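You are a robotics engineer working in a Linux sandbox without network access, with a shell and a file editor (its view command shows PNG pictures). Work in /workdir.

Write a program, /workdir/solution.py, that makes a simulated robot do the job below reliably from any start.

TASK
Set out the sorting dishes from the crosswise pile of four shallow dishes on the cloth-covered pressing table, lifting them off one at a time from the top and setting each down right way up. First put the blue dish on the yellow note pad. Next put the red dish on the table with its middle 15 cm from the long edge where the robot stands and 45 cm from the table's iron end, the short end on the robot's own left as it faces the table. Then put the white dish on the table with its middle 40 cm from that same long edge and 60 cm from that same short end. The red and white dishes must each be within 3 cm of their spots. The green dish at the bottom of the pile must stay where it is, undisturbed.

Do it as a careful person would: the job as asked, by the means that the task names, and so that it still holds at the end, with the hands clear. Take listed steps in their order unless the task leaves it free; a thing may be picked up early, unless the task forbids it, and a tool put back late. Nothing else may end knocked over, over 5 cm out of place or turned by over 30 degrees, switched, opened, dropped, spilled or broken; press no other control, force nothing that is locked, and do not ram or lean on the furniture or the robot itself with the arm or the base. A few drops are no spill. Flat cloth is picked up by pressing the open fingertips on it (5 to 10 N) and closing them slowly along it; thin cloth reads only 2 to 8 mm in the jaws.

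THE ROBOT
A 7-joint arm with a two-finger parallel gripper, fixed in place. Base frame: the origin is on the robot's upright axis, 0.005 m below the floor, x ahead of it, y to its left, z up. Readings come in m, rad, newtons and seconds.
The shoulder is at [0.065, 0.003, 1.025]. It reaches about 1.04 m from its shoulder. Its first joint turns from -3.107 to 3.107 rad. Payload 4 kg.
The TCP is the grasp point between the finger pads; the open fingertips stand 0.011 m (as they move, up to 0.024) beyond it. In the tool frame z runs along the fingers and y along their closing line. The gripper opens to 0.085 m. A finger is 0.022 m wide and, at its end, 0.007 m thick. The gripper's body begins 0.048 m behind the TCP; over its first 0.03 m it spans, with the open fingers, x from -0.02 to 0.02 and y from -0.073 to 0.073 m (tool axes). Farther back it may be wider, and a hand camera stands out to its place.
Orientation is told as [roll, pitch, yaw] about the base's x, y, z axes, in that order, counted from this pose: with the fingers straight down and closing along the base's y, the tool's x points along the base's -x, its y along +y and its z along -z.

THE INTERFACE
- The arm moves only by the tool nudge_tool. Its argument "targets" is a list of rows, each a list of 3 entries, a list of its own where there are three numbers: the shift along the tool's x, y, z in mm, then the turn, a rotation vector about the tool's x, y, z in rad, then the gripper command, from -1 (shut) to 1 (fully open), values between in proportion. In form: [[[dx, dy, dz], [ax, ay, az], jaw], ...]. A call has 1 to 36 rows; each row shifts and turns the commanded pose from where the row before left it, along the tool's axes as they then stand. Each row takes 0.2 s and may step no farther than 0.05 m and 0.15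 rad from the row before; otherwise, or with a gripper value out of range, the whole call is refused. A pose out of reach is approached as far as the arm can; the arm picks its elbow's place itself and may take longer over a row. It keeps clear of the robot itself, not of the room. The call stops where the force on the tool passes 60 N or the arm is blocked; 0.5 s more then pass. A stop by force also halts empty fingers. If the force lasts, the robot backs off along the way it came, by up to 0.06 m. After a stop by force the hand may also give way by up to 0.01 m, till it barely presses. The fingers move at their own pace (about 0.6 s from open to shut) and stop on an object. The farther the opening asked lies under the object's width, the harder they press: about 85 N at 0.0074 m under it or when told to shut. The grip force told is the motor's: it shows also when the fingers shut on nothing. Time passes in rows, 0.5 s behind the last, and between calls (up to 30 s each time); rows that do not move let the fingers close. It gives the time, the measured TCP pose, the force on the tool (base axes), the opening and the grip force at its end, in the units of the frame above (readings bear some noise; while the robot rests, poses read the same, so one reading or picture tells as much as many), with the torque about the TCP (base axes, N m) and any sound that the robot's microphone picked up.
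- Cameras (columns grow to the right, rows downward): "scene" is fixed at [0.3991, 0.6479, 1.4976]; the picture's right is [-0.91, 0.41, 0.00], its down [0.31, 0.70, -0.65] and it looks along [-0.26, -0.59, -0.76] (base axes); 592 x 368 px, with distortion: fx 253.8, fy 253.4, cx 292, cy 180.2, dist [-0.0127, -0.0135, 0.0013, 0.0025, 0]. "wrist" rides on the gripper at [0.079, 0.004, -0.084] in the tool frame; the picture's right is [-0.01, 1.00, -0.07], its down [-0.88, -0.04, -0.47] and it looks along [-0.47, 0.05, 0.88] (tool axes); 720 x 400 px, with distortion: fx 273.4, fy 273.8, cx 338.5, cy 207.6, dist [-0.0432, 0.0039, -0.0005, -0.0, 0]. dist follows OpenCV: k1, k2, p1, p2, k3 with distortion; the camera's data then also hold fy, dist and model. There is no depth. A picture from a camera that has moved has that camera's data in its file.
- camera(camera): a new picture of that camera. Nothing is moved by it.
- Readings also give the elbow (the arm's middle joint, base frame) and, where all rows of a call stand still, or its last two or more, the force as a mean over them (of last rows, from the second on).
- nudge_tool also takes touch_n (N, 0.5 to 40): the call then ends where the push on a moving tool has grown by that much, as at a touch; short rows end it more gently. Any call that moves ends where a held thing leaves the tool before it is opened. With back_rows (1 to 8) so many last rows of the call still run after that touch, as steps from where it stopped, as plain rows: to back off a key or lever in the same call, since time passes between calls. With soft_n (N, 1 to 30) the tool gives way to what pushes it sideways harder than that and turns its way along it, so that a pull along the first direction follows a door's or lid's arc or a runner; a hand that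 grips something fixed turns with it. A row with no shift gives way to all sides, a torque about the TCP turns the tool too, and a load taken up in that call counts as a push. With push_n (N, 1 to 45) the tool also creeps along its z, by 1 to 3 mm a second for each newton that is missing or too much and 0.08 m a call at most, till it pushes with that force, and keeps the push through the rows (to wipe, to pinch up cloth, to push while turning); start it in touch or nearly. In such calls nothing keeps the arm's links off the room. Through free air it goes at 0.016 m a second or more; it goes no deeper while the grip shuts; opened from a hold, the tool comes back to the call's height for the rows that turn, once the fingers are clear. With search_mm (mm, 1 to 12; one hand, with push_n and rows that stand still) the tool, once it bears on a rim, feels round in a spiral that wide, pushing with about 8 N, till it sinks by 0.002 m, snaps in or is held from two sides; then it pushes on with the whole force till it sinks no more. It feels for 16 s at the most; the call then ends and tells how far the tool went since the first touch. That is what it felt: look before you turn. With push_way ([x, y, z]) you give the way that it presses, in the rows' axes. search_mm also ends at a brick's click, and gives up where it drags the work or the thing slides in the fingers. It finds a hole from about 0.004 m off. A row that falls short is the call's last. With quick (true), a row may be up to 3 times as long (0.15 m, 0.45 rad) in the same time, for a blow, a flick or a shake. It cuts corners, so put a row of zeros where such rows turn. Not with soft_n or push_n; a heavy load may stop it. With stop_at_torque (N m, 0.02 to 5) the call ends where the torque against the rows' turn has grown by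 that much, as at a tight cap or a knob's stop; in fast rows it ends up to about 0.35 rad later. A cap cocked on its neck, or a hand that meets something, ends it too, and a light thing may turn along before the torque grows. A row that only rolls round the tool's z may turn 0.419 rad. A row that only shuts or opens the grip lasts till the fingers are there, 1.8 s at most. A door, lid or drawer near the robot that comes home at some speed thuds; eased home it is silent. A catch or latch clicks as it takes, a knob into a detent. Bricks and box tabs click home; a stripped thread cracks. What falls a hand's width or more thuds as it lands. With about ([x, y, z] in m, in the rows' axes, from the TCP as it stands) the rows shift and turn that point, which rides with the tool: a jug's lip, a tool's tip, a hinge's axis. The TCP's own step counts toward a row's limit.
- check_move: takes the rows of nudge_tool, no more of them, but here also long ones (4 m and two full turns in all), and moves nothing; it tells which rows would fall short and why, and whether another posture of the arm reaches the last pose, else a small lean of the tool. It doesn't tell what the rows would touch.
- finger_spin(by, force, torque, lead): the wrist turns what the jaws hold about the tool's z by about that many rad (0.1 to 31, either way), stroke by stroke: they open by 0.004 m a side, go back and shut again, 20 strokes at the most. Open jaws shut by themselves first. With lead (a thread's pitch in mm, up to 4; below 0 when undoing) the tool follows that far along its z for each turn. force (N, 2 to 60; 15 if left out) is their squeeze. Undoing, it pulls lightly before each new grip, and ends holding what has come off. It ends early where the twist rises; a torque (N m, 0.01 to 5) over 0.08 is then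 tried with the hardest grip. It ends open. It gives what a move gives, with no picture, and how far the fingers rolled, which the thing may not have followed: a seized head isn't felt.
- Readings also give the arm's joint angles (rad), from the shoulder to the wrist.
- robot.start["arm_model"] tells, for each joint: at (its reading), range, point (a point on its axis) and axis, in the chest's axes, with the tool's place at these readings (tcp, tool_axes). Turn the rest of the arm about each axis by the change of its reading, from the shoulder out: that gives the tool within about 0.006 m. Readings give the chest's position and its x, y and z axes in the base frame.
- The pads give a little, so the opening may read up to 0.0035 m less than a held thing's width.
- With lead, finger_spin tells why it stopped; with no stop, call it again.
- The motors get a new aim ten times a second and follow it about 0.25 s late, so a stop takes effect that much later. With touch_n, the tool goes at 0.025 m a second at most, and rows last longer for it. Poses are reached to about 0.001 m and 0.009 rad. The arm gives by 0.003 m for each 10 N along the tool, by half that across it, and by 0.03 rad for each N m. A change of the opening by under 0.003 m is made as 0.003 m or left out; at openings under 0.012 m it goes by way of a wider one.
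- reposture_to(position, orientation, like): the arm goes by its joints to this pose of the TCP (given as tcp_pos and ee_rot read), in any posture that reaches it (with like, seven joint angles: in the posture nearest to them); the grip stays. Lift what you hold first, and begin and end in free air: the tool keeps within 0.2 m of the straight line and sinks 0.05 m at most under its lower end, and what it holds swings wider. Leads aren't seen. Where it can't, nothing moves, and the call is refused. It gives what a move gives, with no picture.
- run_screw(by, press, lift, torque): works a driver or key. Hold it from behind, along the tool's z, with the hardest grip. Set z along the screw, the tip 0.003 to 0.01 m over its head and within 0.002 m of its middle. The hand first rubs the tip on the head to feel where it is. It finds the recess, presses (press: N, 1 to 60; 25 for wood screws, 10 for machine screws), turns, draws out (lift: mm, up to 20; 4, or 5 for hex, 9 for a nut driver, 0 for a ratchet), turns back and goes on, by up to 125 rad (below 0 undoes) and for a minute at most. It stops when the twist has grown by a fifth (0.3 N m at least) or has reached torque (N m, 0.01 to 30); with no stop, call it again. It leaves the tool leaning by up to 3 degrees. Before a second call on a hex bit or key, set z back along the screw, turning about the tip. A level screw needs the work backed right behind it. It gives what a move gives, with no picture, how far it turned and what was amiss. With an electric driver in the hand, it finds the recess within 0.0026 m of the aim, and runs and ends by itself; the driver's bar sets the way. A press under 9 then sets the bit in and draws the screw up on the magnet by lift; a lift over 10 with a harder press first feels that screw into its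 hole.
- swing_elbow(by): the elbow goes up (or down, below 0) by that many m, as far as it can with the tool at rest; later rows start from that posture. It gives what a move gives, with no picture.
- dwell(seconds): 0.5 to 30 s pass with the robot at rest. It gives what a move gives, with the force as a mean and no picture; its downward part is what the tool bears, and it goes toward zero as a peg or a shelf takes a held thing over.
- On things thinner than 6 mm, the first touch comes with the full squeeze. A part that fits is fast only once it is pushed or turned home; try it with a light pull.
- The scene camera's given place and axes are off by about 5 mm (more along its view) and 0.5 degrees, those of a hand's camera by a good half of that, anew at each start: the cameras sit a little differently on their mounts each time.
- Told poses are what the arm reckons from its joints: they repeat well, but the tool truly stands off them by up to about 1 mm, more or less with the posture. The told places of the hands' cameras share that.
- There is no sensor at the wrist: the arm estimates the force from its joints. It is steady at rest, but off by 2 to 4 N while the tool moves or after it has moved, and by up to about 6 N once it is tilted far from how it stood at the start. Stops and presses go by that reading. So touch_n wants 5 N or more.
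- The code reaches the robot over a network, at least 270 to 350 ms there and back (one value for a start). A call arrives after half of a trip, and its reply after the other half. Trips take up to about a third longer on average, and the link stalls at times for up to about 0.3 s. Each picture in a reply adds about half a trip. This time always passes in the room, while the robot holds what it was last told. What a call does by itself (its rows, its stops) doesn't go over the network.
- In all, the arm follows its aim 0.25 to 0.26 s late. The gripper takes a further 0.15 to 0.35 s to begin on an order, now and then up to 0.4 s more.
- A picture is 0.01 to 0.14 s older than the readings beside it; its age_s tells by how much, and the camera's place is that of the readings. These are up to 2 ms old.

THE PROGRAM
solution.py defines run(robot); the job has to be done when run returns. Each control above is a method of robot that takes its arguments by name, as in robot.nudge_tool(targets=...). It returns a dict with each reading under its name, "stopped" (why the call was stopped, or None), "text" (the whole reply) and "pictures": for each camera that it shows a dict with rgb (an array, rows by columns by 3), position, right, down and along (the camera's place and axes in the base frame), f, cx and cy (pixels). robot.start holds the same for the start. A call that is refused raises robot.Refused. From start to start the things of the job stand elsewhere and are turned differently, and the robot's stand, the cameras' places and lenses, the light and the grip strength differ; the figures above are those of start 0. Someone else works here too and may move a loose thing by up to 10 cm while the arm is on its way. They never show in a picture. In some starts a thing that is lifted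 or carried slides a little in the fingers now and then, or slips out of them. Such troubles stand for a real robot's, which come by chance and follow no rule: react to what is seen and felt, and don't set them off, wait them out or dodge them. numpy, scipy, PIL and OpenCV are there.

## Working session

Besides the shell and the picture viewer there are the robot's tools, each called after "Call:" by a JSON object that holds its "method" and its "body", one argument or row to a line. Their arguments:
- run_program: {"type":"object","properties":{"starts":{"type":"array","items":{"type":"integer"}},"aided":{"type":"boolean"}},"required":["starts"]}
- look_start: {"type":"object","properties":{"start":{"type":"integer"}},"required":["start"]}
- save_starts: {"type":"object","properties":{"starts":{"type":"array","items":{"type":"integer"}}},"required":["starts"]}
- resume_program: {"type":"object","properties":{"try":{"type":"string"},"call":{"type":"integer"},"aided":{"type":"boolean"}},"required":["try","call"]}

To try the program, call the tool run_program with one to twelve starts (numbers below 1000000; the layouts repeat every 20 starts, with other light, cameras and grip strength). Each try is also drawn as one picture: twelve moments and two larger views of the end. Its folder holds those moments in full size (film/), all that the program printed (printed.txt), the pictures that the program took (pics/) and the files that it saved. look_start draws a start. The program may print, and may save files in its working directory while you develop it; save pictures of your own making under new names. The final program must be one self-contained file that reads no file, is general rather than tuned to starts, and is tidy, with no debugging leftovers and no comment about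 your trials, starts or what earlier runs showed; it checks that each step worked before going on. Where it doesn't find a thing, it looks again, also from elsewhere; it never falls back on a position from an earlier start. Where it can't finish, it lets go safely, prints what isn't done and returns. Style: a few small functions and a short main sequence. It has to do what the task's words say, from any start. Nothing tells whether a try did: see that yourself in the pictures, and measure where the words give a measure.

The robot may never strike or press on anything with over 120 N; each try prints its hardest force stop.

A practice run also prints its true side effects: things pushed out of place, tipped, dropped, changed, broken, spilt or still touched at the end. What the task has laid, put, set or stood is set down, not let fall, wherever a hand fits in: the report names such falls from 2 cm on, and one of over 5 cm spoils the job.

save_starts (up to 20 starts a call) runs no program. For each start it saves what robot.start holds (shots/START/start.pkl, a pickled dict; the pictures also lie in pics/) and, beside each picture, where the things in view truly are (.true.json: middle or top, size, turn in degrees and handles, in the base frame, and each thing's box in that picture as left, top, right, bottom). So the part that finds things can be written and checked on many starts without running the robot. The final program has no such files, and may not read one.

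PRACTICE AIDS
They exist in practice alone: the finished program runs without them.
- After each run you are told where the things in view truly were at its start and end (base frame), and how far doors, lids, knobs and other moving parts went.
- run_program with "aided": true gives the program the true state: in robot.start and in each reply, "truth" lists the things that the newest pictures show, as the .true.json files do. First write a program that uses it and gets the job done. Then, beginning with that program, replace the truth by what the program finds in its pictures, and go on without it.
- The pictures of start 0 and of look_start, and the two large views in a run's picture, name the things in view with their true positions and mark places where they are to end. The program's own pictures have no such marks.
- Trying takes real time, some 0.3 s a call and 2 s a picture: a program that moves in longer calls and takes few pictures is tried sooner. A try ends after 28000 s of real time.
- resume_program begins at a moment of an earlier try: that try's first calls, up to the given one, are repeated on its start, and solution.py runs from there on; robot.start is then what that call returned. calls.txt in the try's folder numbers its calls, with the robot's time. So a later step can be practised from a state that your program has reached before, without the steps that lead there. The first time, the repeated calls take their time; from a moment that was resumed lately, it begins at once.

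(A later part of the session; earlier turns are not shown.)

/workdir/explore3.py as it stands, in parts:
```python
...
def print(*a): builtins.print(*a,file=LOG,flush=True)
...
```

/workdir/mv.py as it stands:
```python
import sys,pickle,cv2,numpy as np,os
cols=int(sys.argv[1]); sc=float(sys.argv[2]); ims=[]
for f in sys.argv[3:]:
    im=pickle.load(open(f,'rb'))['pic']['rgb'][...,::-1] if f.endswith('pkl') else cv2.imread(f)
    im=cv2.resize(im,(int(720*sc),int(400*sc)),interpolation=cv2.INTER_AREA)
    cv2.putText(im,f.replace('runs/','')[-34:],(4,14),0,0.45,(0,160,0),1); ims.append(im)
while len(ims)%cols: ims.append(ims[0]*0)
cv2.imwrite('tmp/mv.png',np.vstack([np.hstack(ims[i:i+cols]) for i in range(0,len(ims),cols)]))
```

```bash
cd /workdir; for s in 3 12 19; do echo == $s; sed -E 's/^(look [0-9]+ [a-z_]+).*/\1/; s/ F \[[^]]*\]//' runs/005_start$s/log.txt | grep -v ^look | cut -c1-150 | head -6; done; python3 mv.py 3 0.7 runs/005_start{3,7,12}/v0[234]* runs/005_start{3,7,12}/v24*
```

```text
== 3
goto 5.9 [-0.0002 -0.0004 -0.0003] [0.332, 0.098, 0.087, 0.913, -0.017, 1.787, 0.014] None
goto 9.1 [-0.0002  0.0002  0.0002] [0.838, 0.103, -0.038, 0.902, 0.01, 1.791, -0.005] None
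t 14.4 [0.1016 0.4096 1.3205] [-0.002, 0.347, -1.67] w 0.0852 0.2 q [0.63, 0.258, -1.319, 0.885, 0.405, 1.833, -0.251] None []
t 18.1 [-0.1167  0.6235  1.1908] [0.0, 0.344, -1.295] w 0.0852 0.0 q [1.614, 0.766, -1.045, 0.501, 0.831, 1.721, -0.229] None []
goto 22.8 [-0.0003 -0.0005  0.0002] [0.824, -0.051, -0.075, 1.658, -0.009, 1.286, 0.012] None
goto 25.2 [ 0.0005 -0.001  -0.0002] [0.681, -0.054, 0.056, 1.663, 0.003, 1.285, 0.003] None
== 12
goto 7.9 [ 0.0004 -0.0006 -0.0002] [0.288, 0.059, 0.089, 0.986, -0.012, 1.696, 0.016] None
goto 11.1 [-0.0005  0.0008 -0.    ] [0.775, 0.065, -0.045, 0.981, 0.0, 1.696, 0.002] None
t 17.4 [0.1256 0.4127 1.3167] [-0.002, 0.401, -1.728] w 0.0853 0.0 q [0.433, 0.255, -1.463, 0.963, 0.422, 1.745, -0.271] None []
t 21.3 [-0.0916  0.642   1.1841] [0.002, 0.396, -1.339] w 0.0853 0.1 q [1.517, 0.757, -1.093, 0.604, 0.853, 1.623, -0.274] None []
goto 26.8 [-0.0005 -0.0004  0.    ] [0.867, -0.197, -0.005, 1.81, -0.002, 1.229, 0.009] None
goto 29.4 [0.0007 0.0001 0.0002] [0.548, -0.194, 0.003, 1.808, -0.01, 1.229, 0.016] None
== 19
goto 7.5 [-0.0005  0.0002 -0.0003] [0.353, 0.086, -0.014, 0.937, 0.002, 1.754, 0.003] None
goto 10.4 [-0.0003 -0.0001 -0.0002] [0.869, 0.087, -0.117, 0.937, 0.019, 1.751, -0.01] None
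t 16.7 [0.0612 0.4145 1.3193] [0.002, 0.365, -1.574] w 0.0852 0.1 q [0.695, 0.389, -1.682, 0.908, 0.677, 1.89, -0.419] None []
clamped 0.02097598143182322
goto 22.3 [-0.0001  0.0001 -0.0002] [1.831, 0.775, -0.026, 0.321, 0.016, 1.681, -0.005] None
goto 27.1 [ 0.0003 -0.0007 -0.0001] [1.052, -0.005, 0.061, 1.648, -0.007, 1.23, 0.01] None
```

View /workdir/tmp/mv.png

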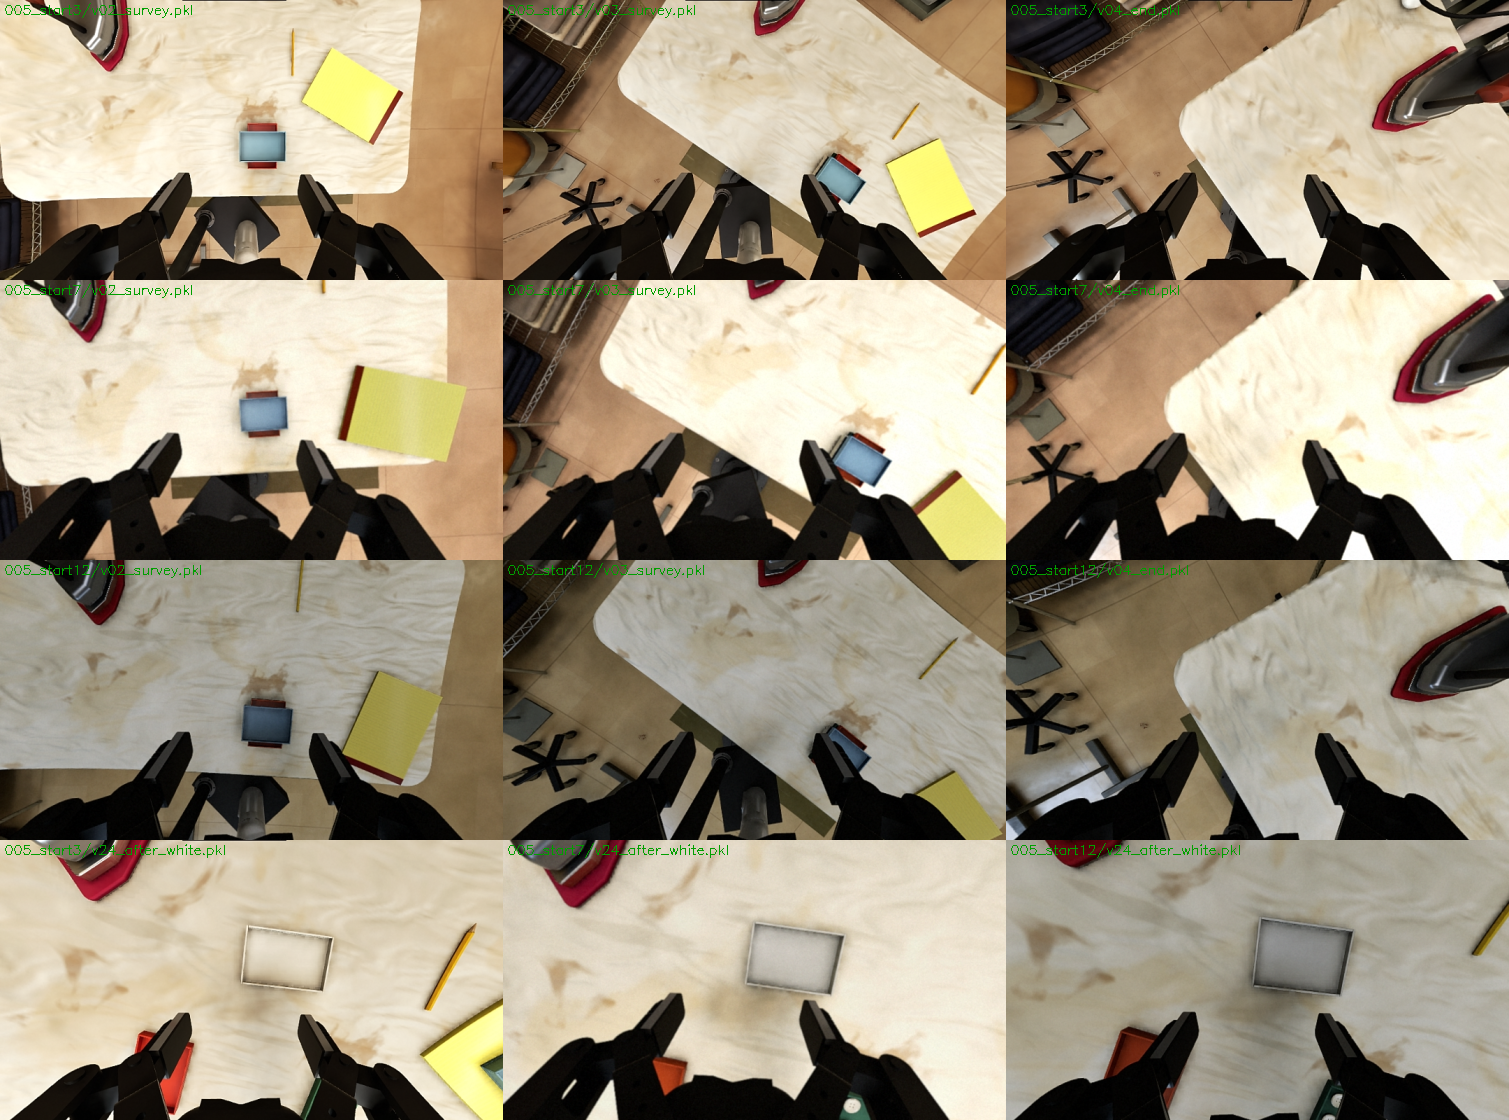

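```bash
cd /workdir; cat > dev.py <<'E'
import pickle,glob,numpy as np,cv2
np.set_printoptions(precision=4,suppress=True,linewidth=200)
NAME=dict(blue='button shell dish',red='snap dish',white='eyelet dish',green='button dish')
def load(f): return pickle.load(open(f,'rb'))
def proj(p,P):
    d=P-p['position']; z=np.maximum(d@p['along'],1e-3); x=d@p['right']/z; y=d@p['down']/z
    k1,k2,p1,p2,k3=p['dist']; r=x*x+y*y; g=1+r*(k1+r*(k2+r*k3))
    return p['cx']+p['f']*(x*g+2*p1*x*y+p2*(r+2*x*x)),p['cy']+p['fy']*(y*g+p1*(r+2*y*y)+2*p2*x*y)
def table(T):
    tb=T['pressing table top']; th=np.radians(tb['yaw']); u=np.array([np.cos(th),np.sin(th),0]); v=np.array([-u[1],u[0],0])
    return np.array(tb['top'])-u*.345+v*.65,u,v
E
python3 - <<'E'
from dev import *
rows=[]
for s in (0,1,3,6,7,9,12,18,19):
    ims=[]
    for tag in ('over_blue','pre_blue','over_red','pre_red','after_red','over_white','pre_white','carry_white'):
        d=load(sorted(glob.glob(f'runs/005_start{s}/v*{tag}.pkl'))[0]); t=d['T'][NAME[tag.split('_')[1]]]
        a=np.radians(t['yaw']); c=np.array([*t['centre'][:2],t['foot_top_z'][1]])
        X,Y=np.meshgrid(np.arange(-.085,.085,.00075),np.arange(-.065,.065,.00075))
        P=c+X[...,None]*[np.cos(a),np.sin(a),0]+Y[...,None]*[np.sin(a),-np.cos(a),0]
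        u,v=proj(d['pic'],P); ims.append(cv2.remap(d['pic']['rgb'][...,::-1],u.astype('f4'),v.astype('f4'),1))
    rows.append(np.hstack(ims))
cv2.imwrite('tmp/o.png',np.vstack(rows))
E
```

```text
(no output)
```

View /workdir/tmp/o.png

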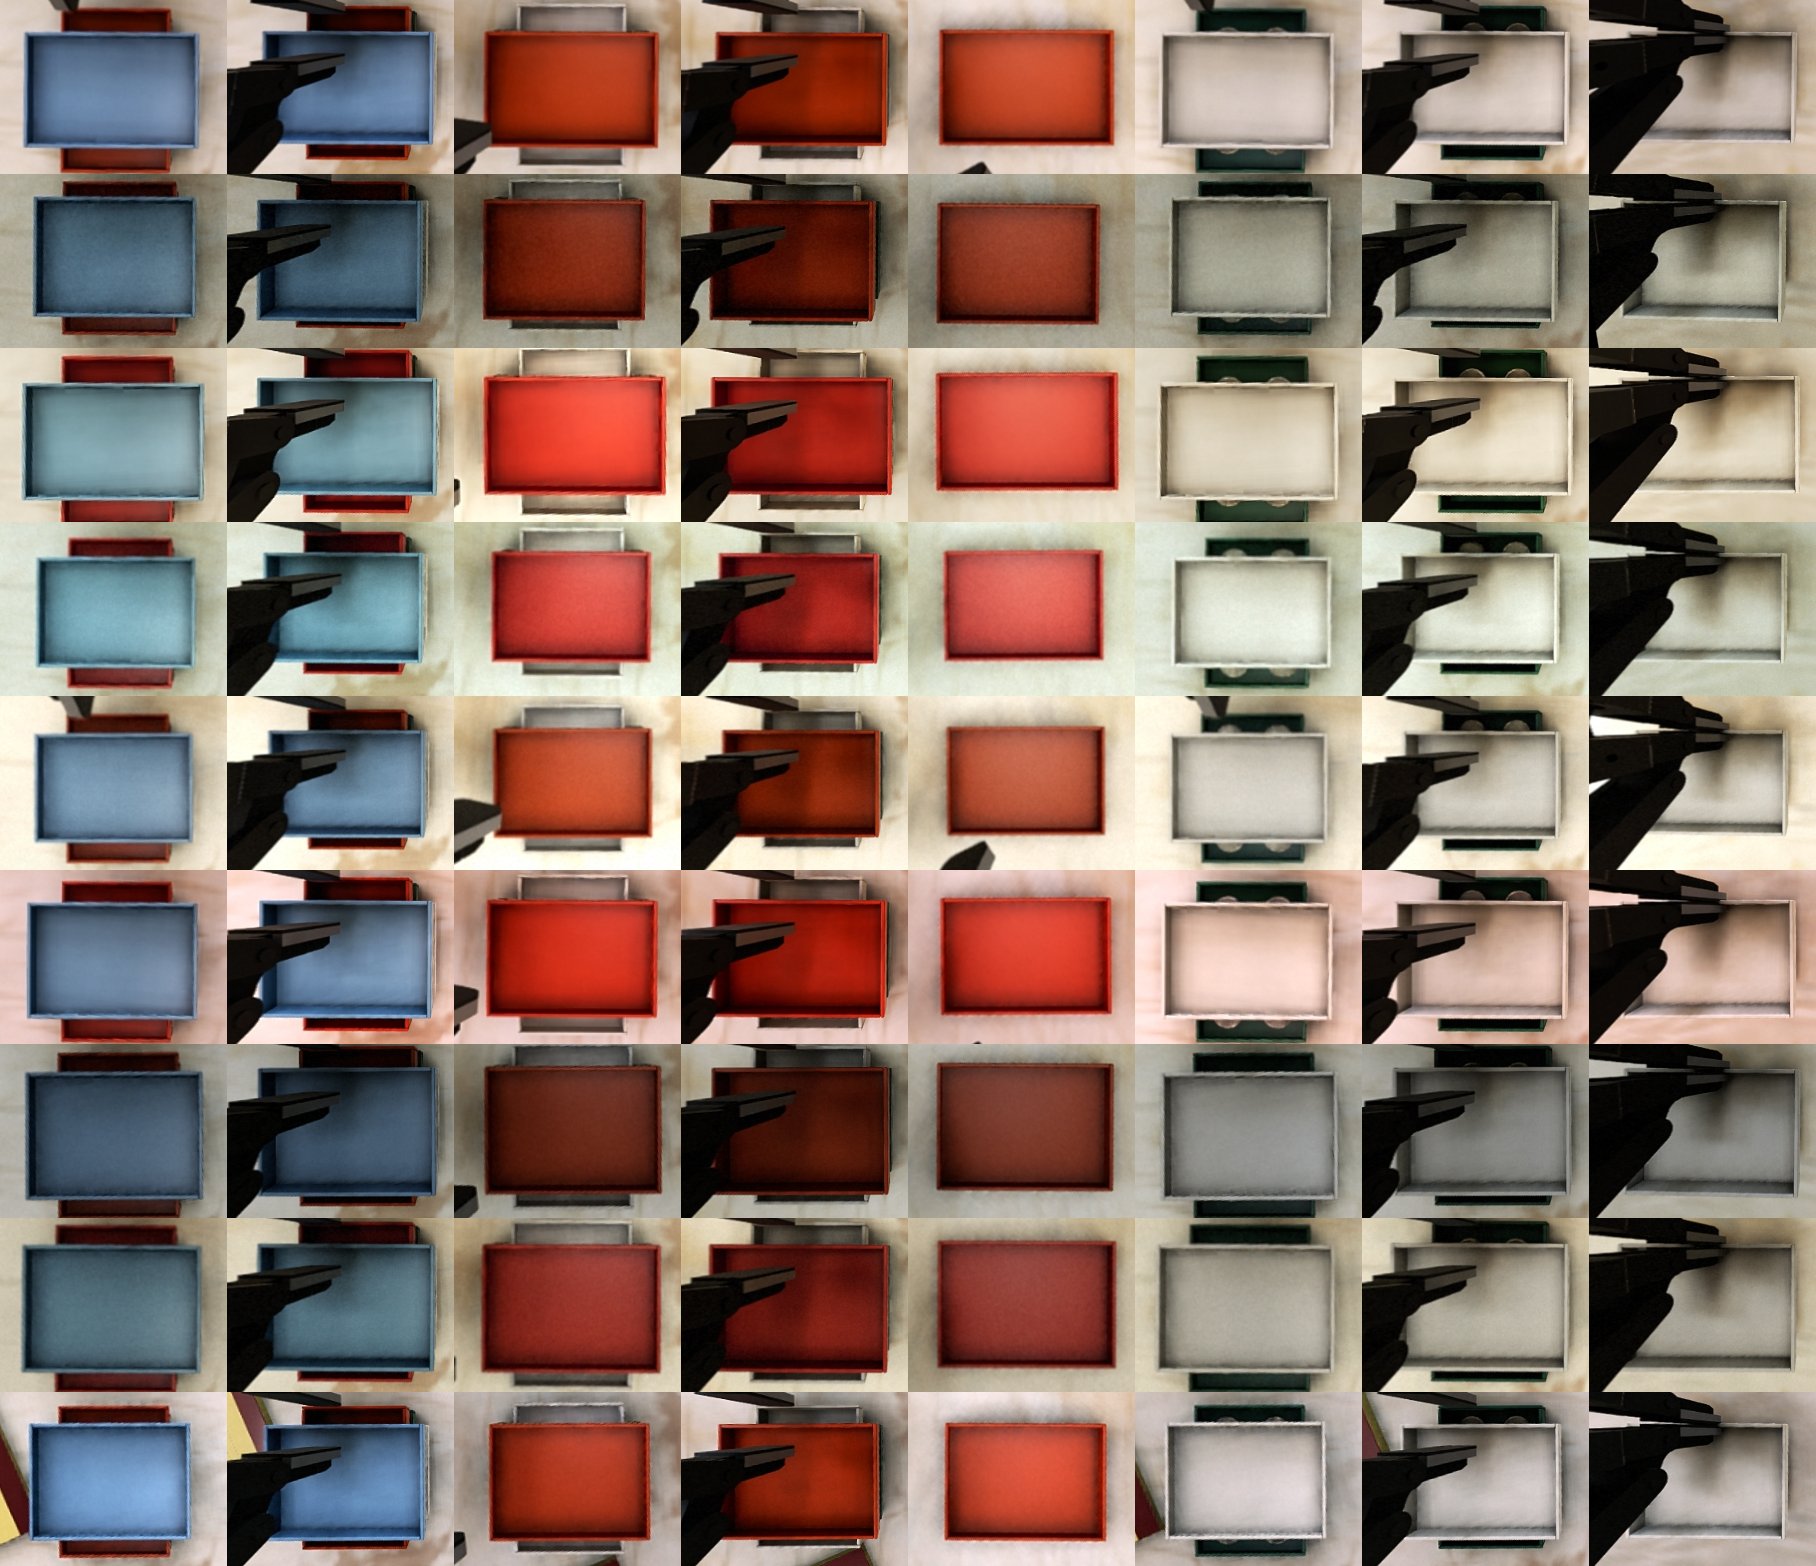

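```bash
cd /workdir; python3 - <<'E'
from dev import *
np.set_printoptions(precision=2)
def col(d,t,sx=.3,sy=.3,z=0):
    a=np.radians(t['yaw']); c=np.array([*t['centre'][:2],t['foot_top_z'][z]])
    X,Y=np.meshgrid(np.linspace(-sx,sx,15)*t['size'][0],np.linspace(-sy,sy,15)*t['size'][1])
    u,v=proj(d['pic'],c+X[...,None]*[np.cos(a),np.sin(a),0]+Y[...,None]*[np.sin(a),-np.cos(a),0])
    return np.median(cv2.remap(d['pic']['rgb'],u.astype('f4'),v.astype('f4'),1).reshape(-1,3),0)
def cloth(p):
    x=p['rgb'][:220].reshape(-1,3).astype(float); m=x.min(1); return np.median(x[m>=np.percentile(m,70)],0)
for s in (0,1,3,6,7,9,12,18,19):
    L=lambda tag,i=0:load(sorted(glob.glob(f'runs/005_start{s}/v*{tag}.pkl'))[i])
    print(s,'cloth',*[cloth(L(t)['pic']).astype(int) for t in('survey','end','over_blue','pre_blue','carry_blue','after_blue','pre_red','after_red','after_white')])
    print('    ',*[f"{c} {col(L(t),L(t)['T'][NAME.get(c,'yellow note pad')])/cloth(L(t)['pic'])}" for c,t in(('blue','over_blue'),('red','after_red'),('white','after_white'),('green','over_green'),('pad','survey'))], len({tuple(L('over_green')['T'][n]['size']) for n in NAME.values()}))
    out=[]
    for tag,i,w in(('survey',0,0),('survey',1,0),('survey',2,0),('survey',2,1),('end',0,1)):
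        d=L(tag,i); o,u,v=table(d['T']); a,b=(u,-v) if w==0 else (-v,u)
        t=np.arange(-.05,.05,.001); X,Y=np.meshgrid(t,np.linspace(.1,1. if w==0 else .4,100))
        U,V=proj(d['pic'],o+X[...,None]*a+Y[...,None]*b); I=np.log(cv2.remap(d['pic']['rgb'][...,2].astype('f4'),U.astype('f4'),V.astype('f4'),1)+5)
        g=(I[:,6:]-I[:,:-6]); k=g.mean(0).argmax(); out.append((round(t[k+3]*1000),round(float(np.percentile(I[:,k+13]-I[:,k-7],70)),2)))
    print('     edges',out)
E
```

```text
0 cloth [235 218 204] [209 191 176] [225 209 197] [226 208 193] [217 203 189] [235 217 201] [243 227 214] [235 219 209] [232 212 194]
     blue [0.46 0.63 0.83] red [0.85 0.35 0.21] white [0.91 0.92 0.97] green [0.34 0.48 0.46] pad [1.09 1.14 0.54] 1
     edges [(-1, 1.32), (6, 1.34), (5, 1.35), (18, 0.86), (9, 1.06)]
1 cloth [165 159 137] [176 169 146] [180 176 158] [162 158 141] [182 179 160] [191 185 161] [183 179 162] [172 169 153] [170 164 142]
     blue [0.44 0.61 0.81] red [0.87 0.36 0.25] white [1.02 1.05 1.1 ] green [0.34 0.49 0.47] pad [1.03 1.07 0.58] 1
     edges [(3, 1.77), (2, 1.63), (-3, 1.55), (9, 0.88), (11, 1.1)]
3 cloth [255 247 222] [224 211 187] [232 223 203] [231 221 202] [244 234 213] [246 233 208] [239 230 210] [239 231 212] [226 214 190]
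     blue [0.56 0.73 0.83] red [0.96 0.39 0.33] white [1.   1.   1.02] green [0.43 0.59 0.48] pad [1.   1.03 0.64] 1
     edges [(3, 1.22), (7, 1.22), (5, 1.21), (9, 0.9), (3, 0.86)]
6 cloth [243 249 231] [208 212 190] [221 227 211] [224 229 212] [218 223 207] [214 219 202] [241 247 231] [234 240 223] [225 228 208]
     blue [0.56 0.76 0.88] red [0.95 0.41 0.39] white [1.04 1.05 1.08] green [0.47 0.63 0.54] pad [1.05 1.02 0.61] 1
     edges [(1, 1.32), (3, 1.32), (1, 1.23), (4, 0.95), (3, 0.81)]
7 cloth [245 243 224] [255 253 231] [250 242 223] [251 239 217] [243 231 209] [255 250 230] [255 247 228] [251 241 222] [234 224 205]
     blue [0.49 0.64 0.79] red [0.76 0.39 0.29] white [0.85 0.87 0.9 ] green [0.37 0.51 0.5 ] pad [0.87 0.85 0.47] 1
     edges [(2, 1.56), (4, 1.65), (1, 1.37), (12, 0.81), (7, 0.84)]
9 cloth [238 202 189] [223 185 170] [226 195 187] [248 212 200] [230 198 190] [246 211 201] [234 203 198] [233 201 195] [238 200 187]
     blue [0.48 0.68 0.84] red [0.94 0.32 0.23] white [1.   1.03 1.05] green [0.36 0.52 0.45] pad [1.04 1.06 0.5 ] 1
     edges [(-2, 1.41), (1, 1.83), (1, 1.45), (6, 0.88), (3, 0.78)]
12 cloth [198 194 182] [181 177 163] [184 182 174] [177 175 166] [174 171 160] [182 179 168] [195 193 184] [192 190 182] [173 169 157]
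     blue [0.38 0.5  0.64] red [0.64 0.31 0.24] white [0.77 0.8  0.84] green [0.3  0.4  0.39] pad [0.87 0.84 0.41] 1
     edges [(6, 1.55), (5, 1.72), (2, 1.59), (6, 0.86), (2, 0.97)]
18 cloth [231 222 197] [209 200 174] [209 201 178] [218 208 184] [231 221 195] [240 229 203] [238 228 203] [204 195 173] [231 221 195]
     blue [0.4  0.56 0.69] red [0.72 0.32 0.31] white [0.81 0.82 0.86] green [0.31 0.45 0.42] pad [0.99 1.   0.49] 1
     edges [(1, 1.61), (7, 1.97), (6, 1.68), (13, 1.36), (6, 1.4)]
19 cloth [212 197 191] [188 176 167] [243 228 224] [218 205 201] [219 204 196] [223 208 203] [221 208 204] [239 225 222] [224 209 201]
     blue [0.47 0.69 0.9 ] red [0.89 0.36 0.25] white [1.06 1.09 1.12] green [0.31 0.51 0.49] pad [1.   0.98 0.7 ] 1
     edges [(0, 1.12), (3, 1.27), (2, 1.45), (20, 0.0), (11, 1.05)]
```

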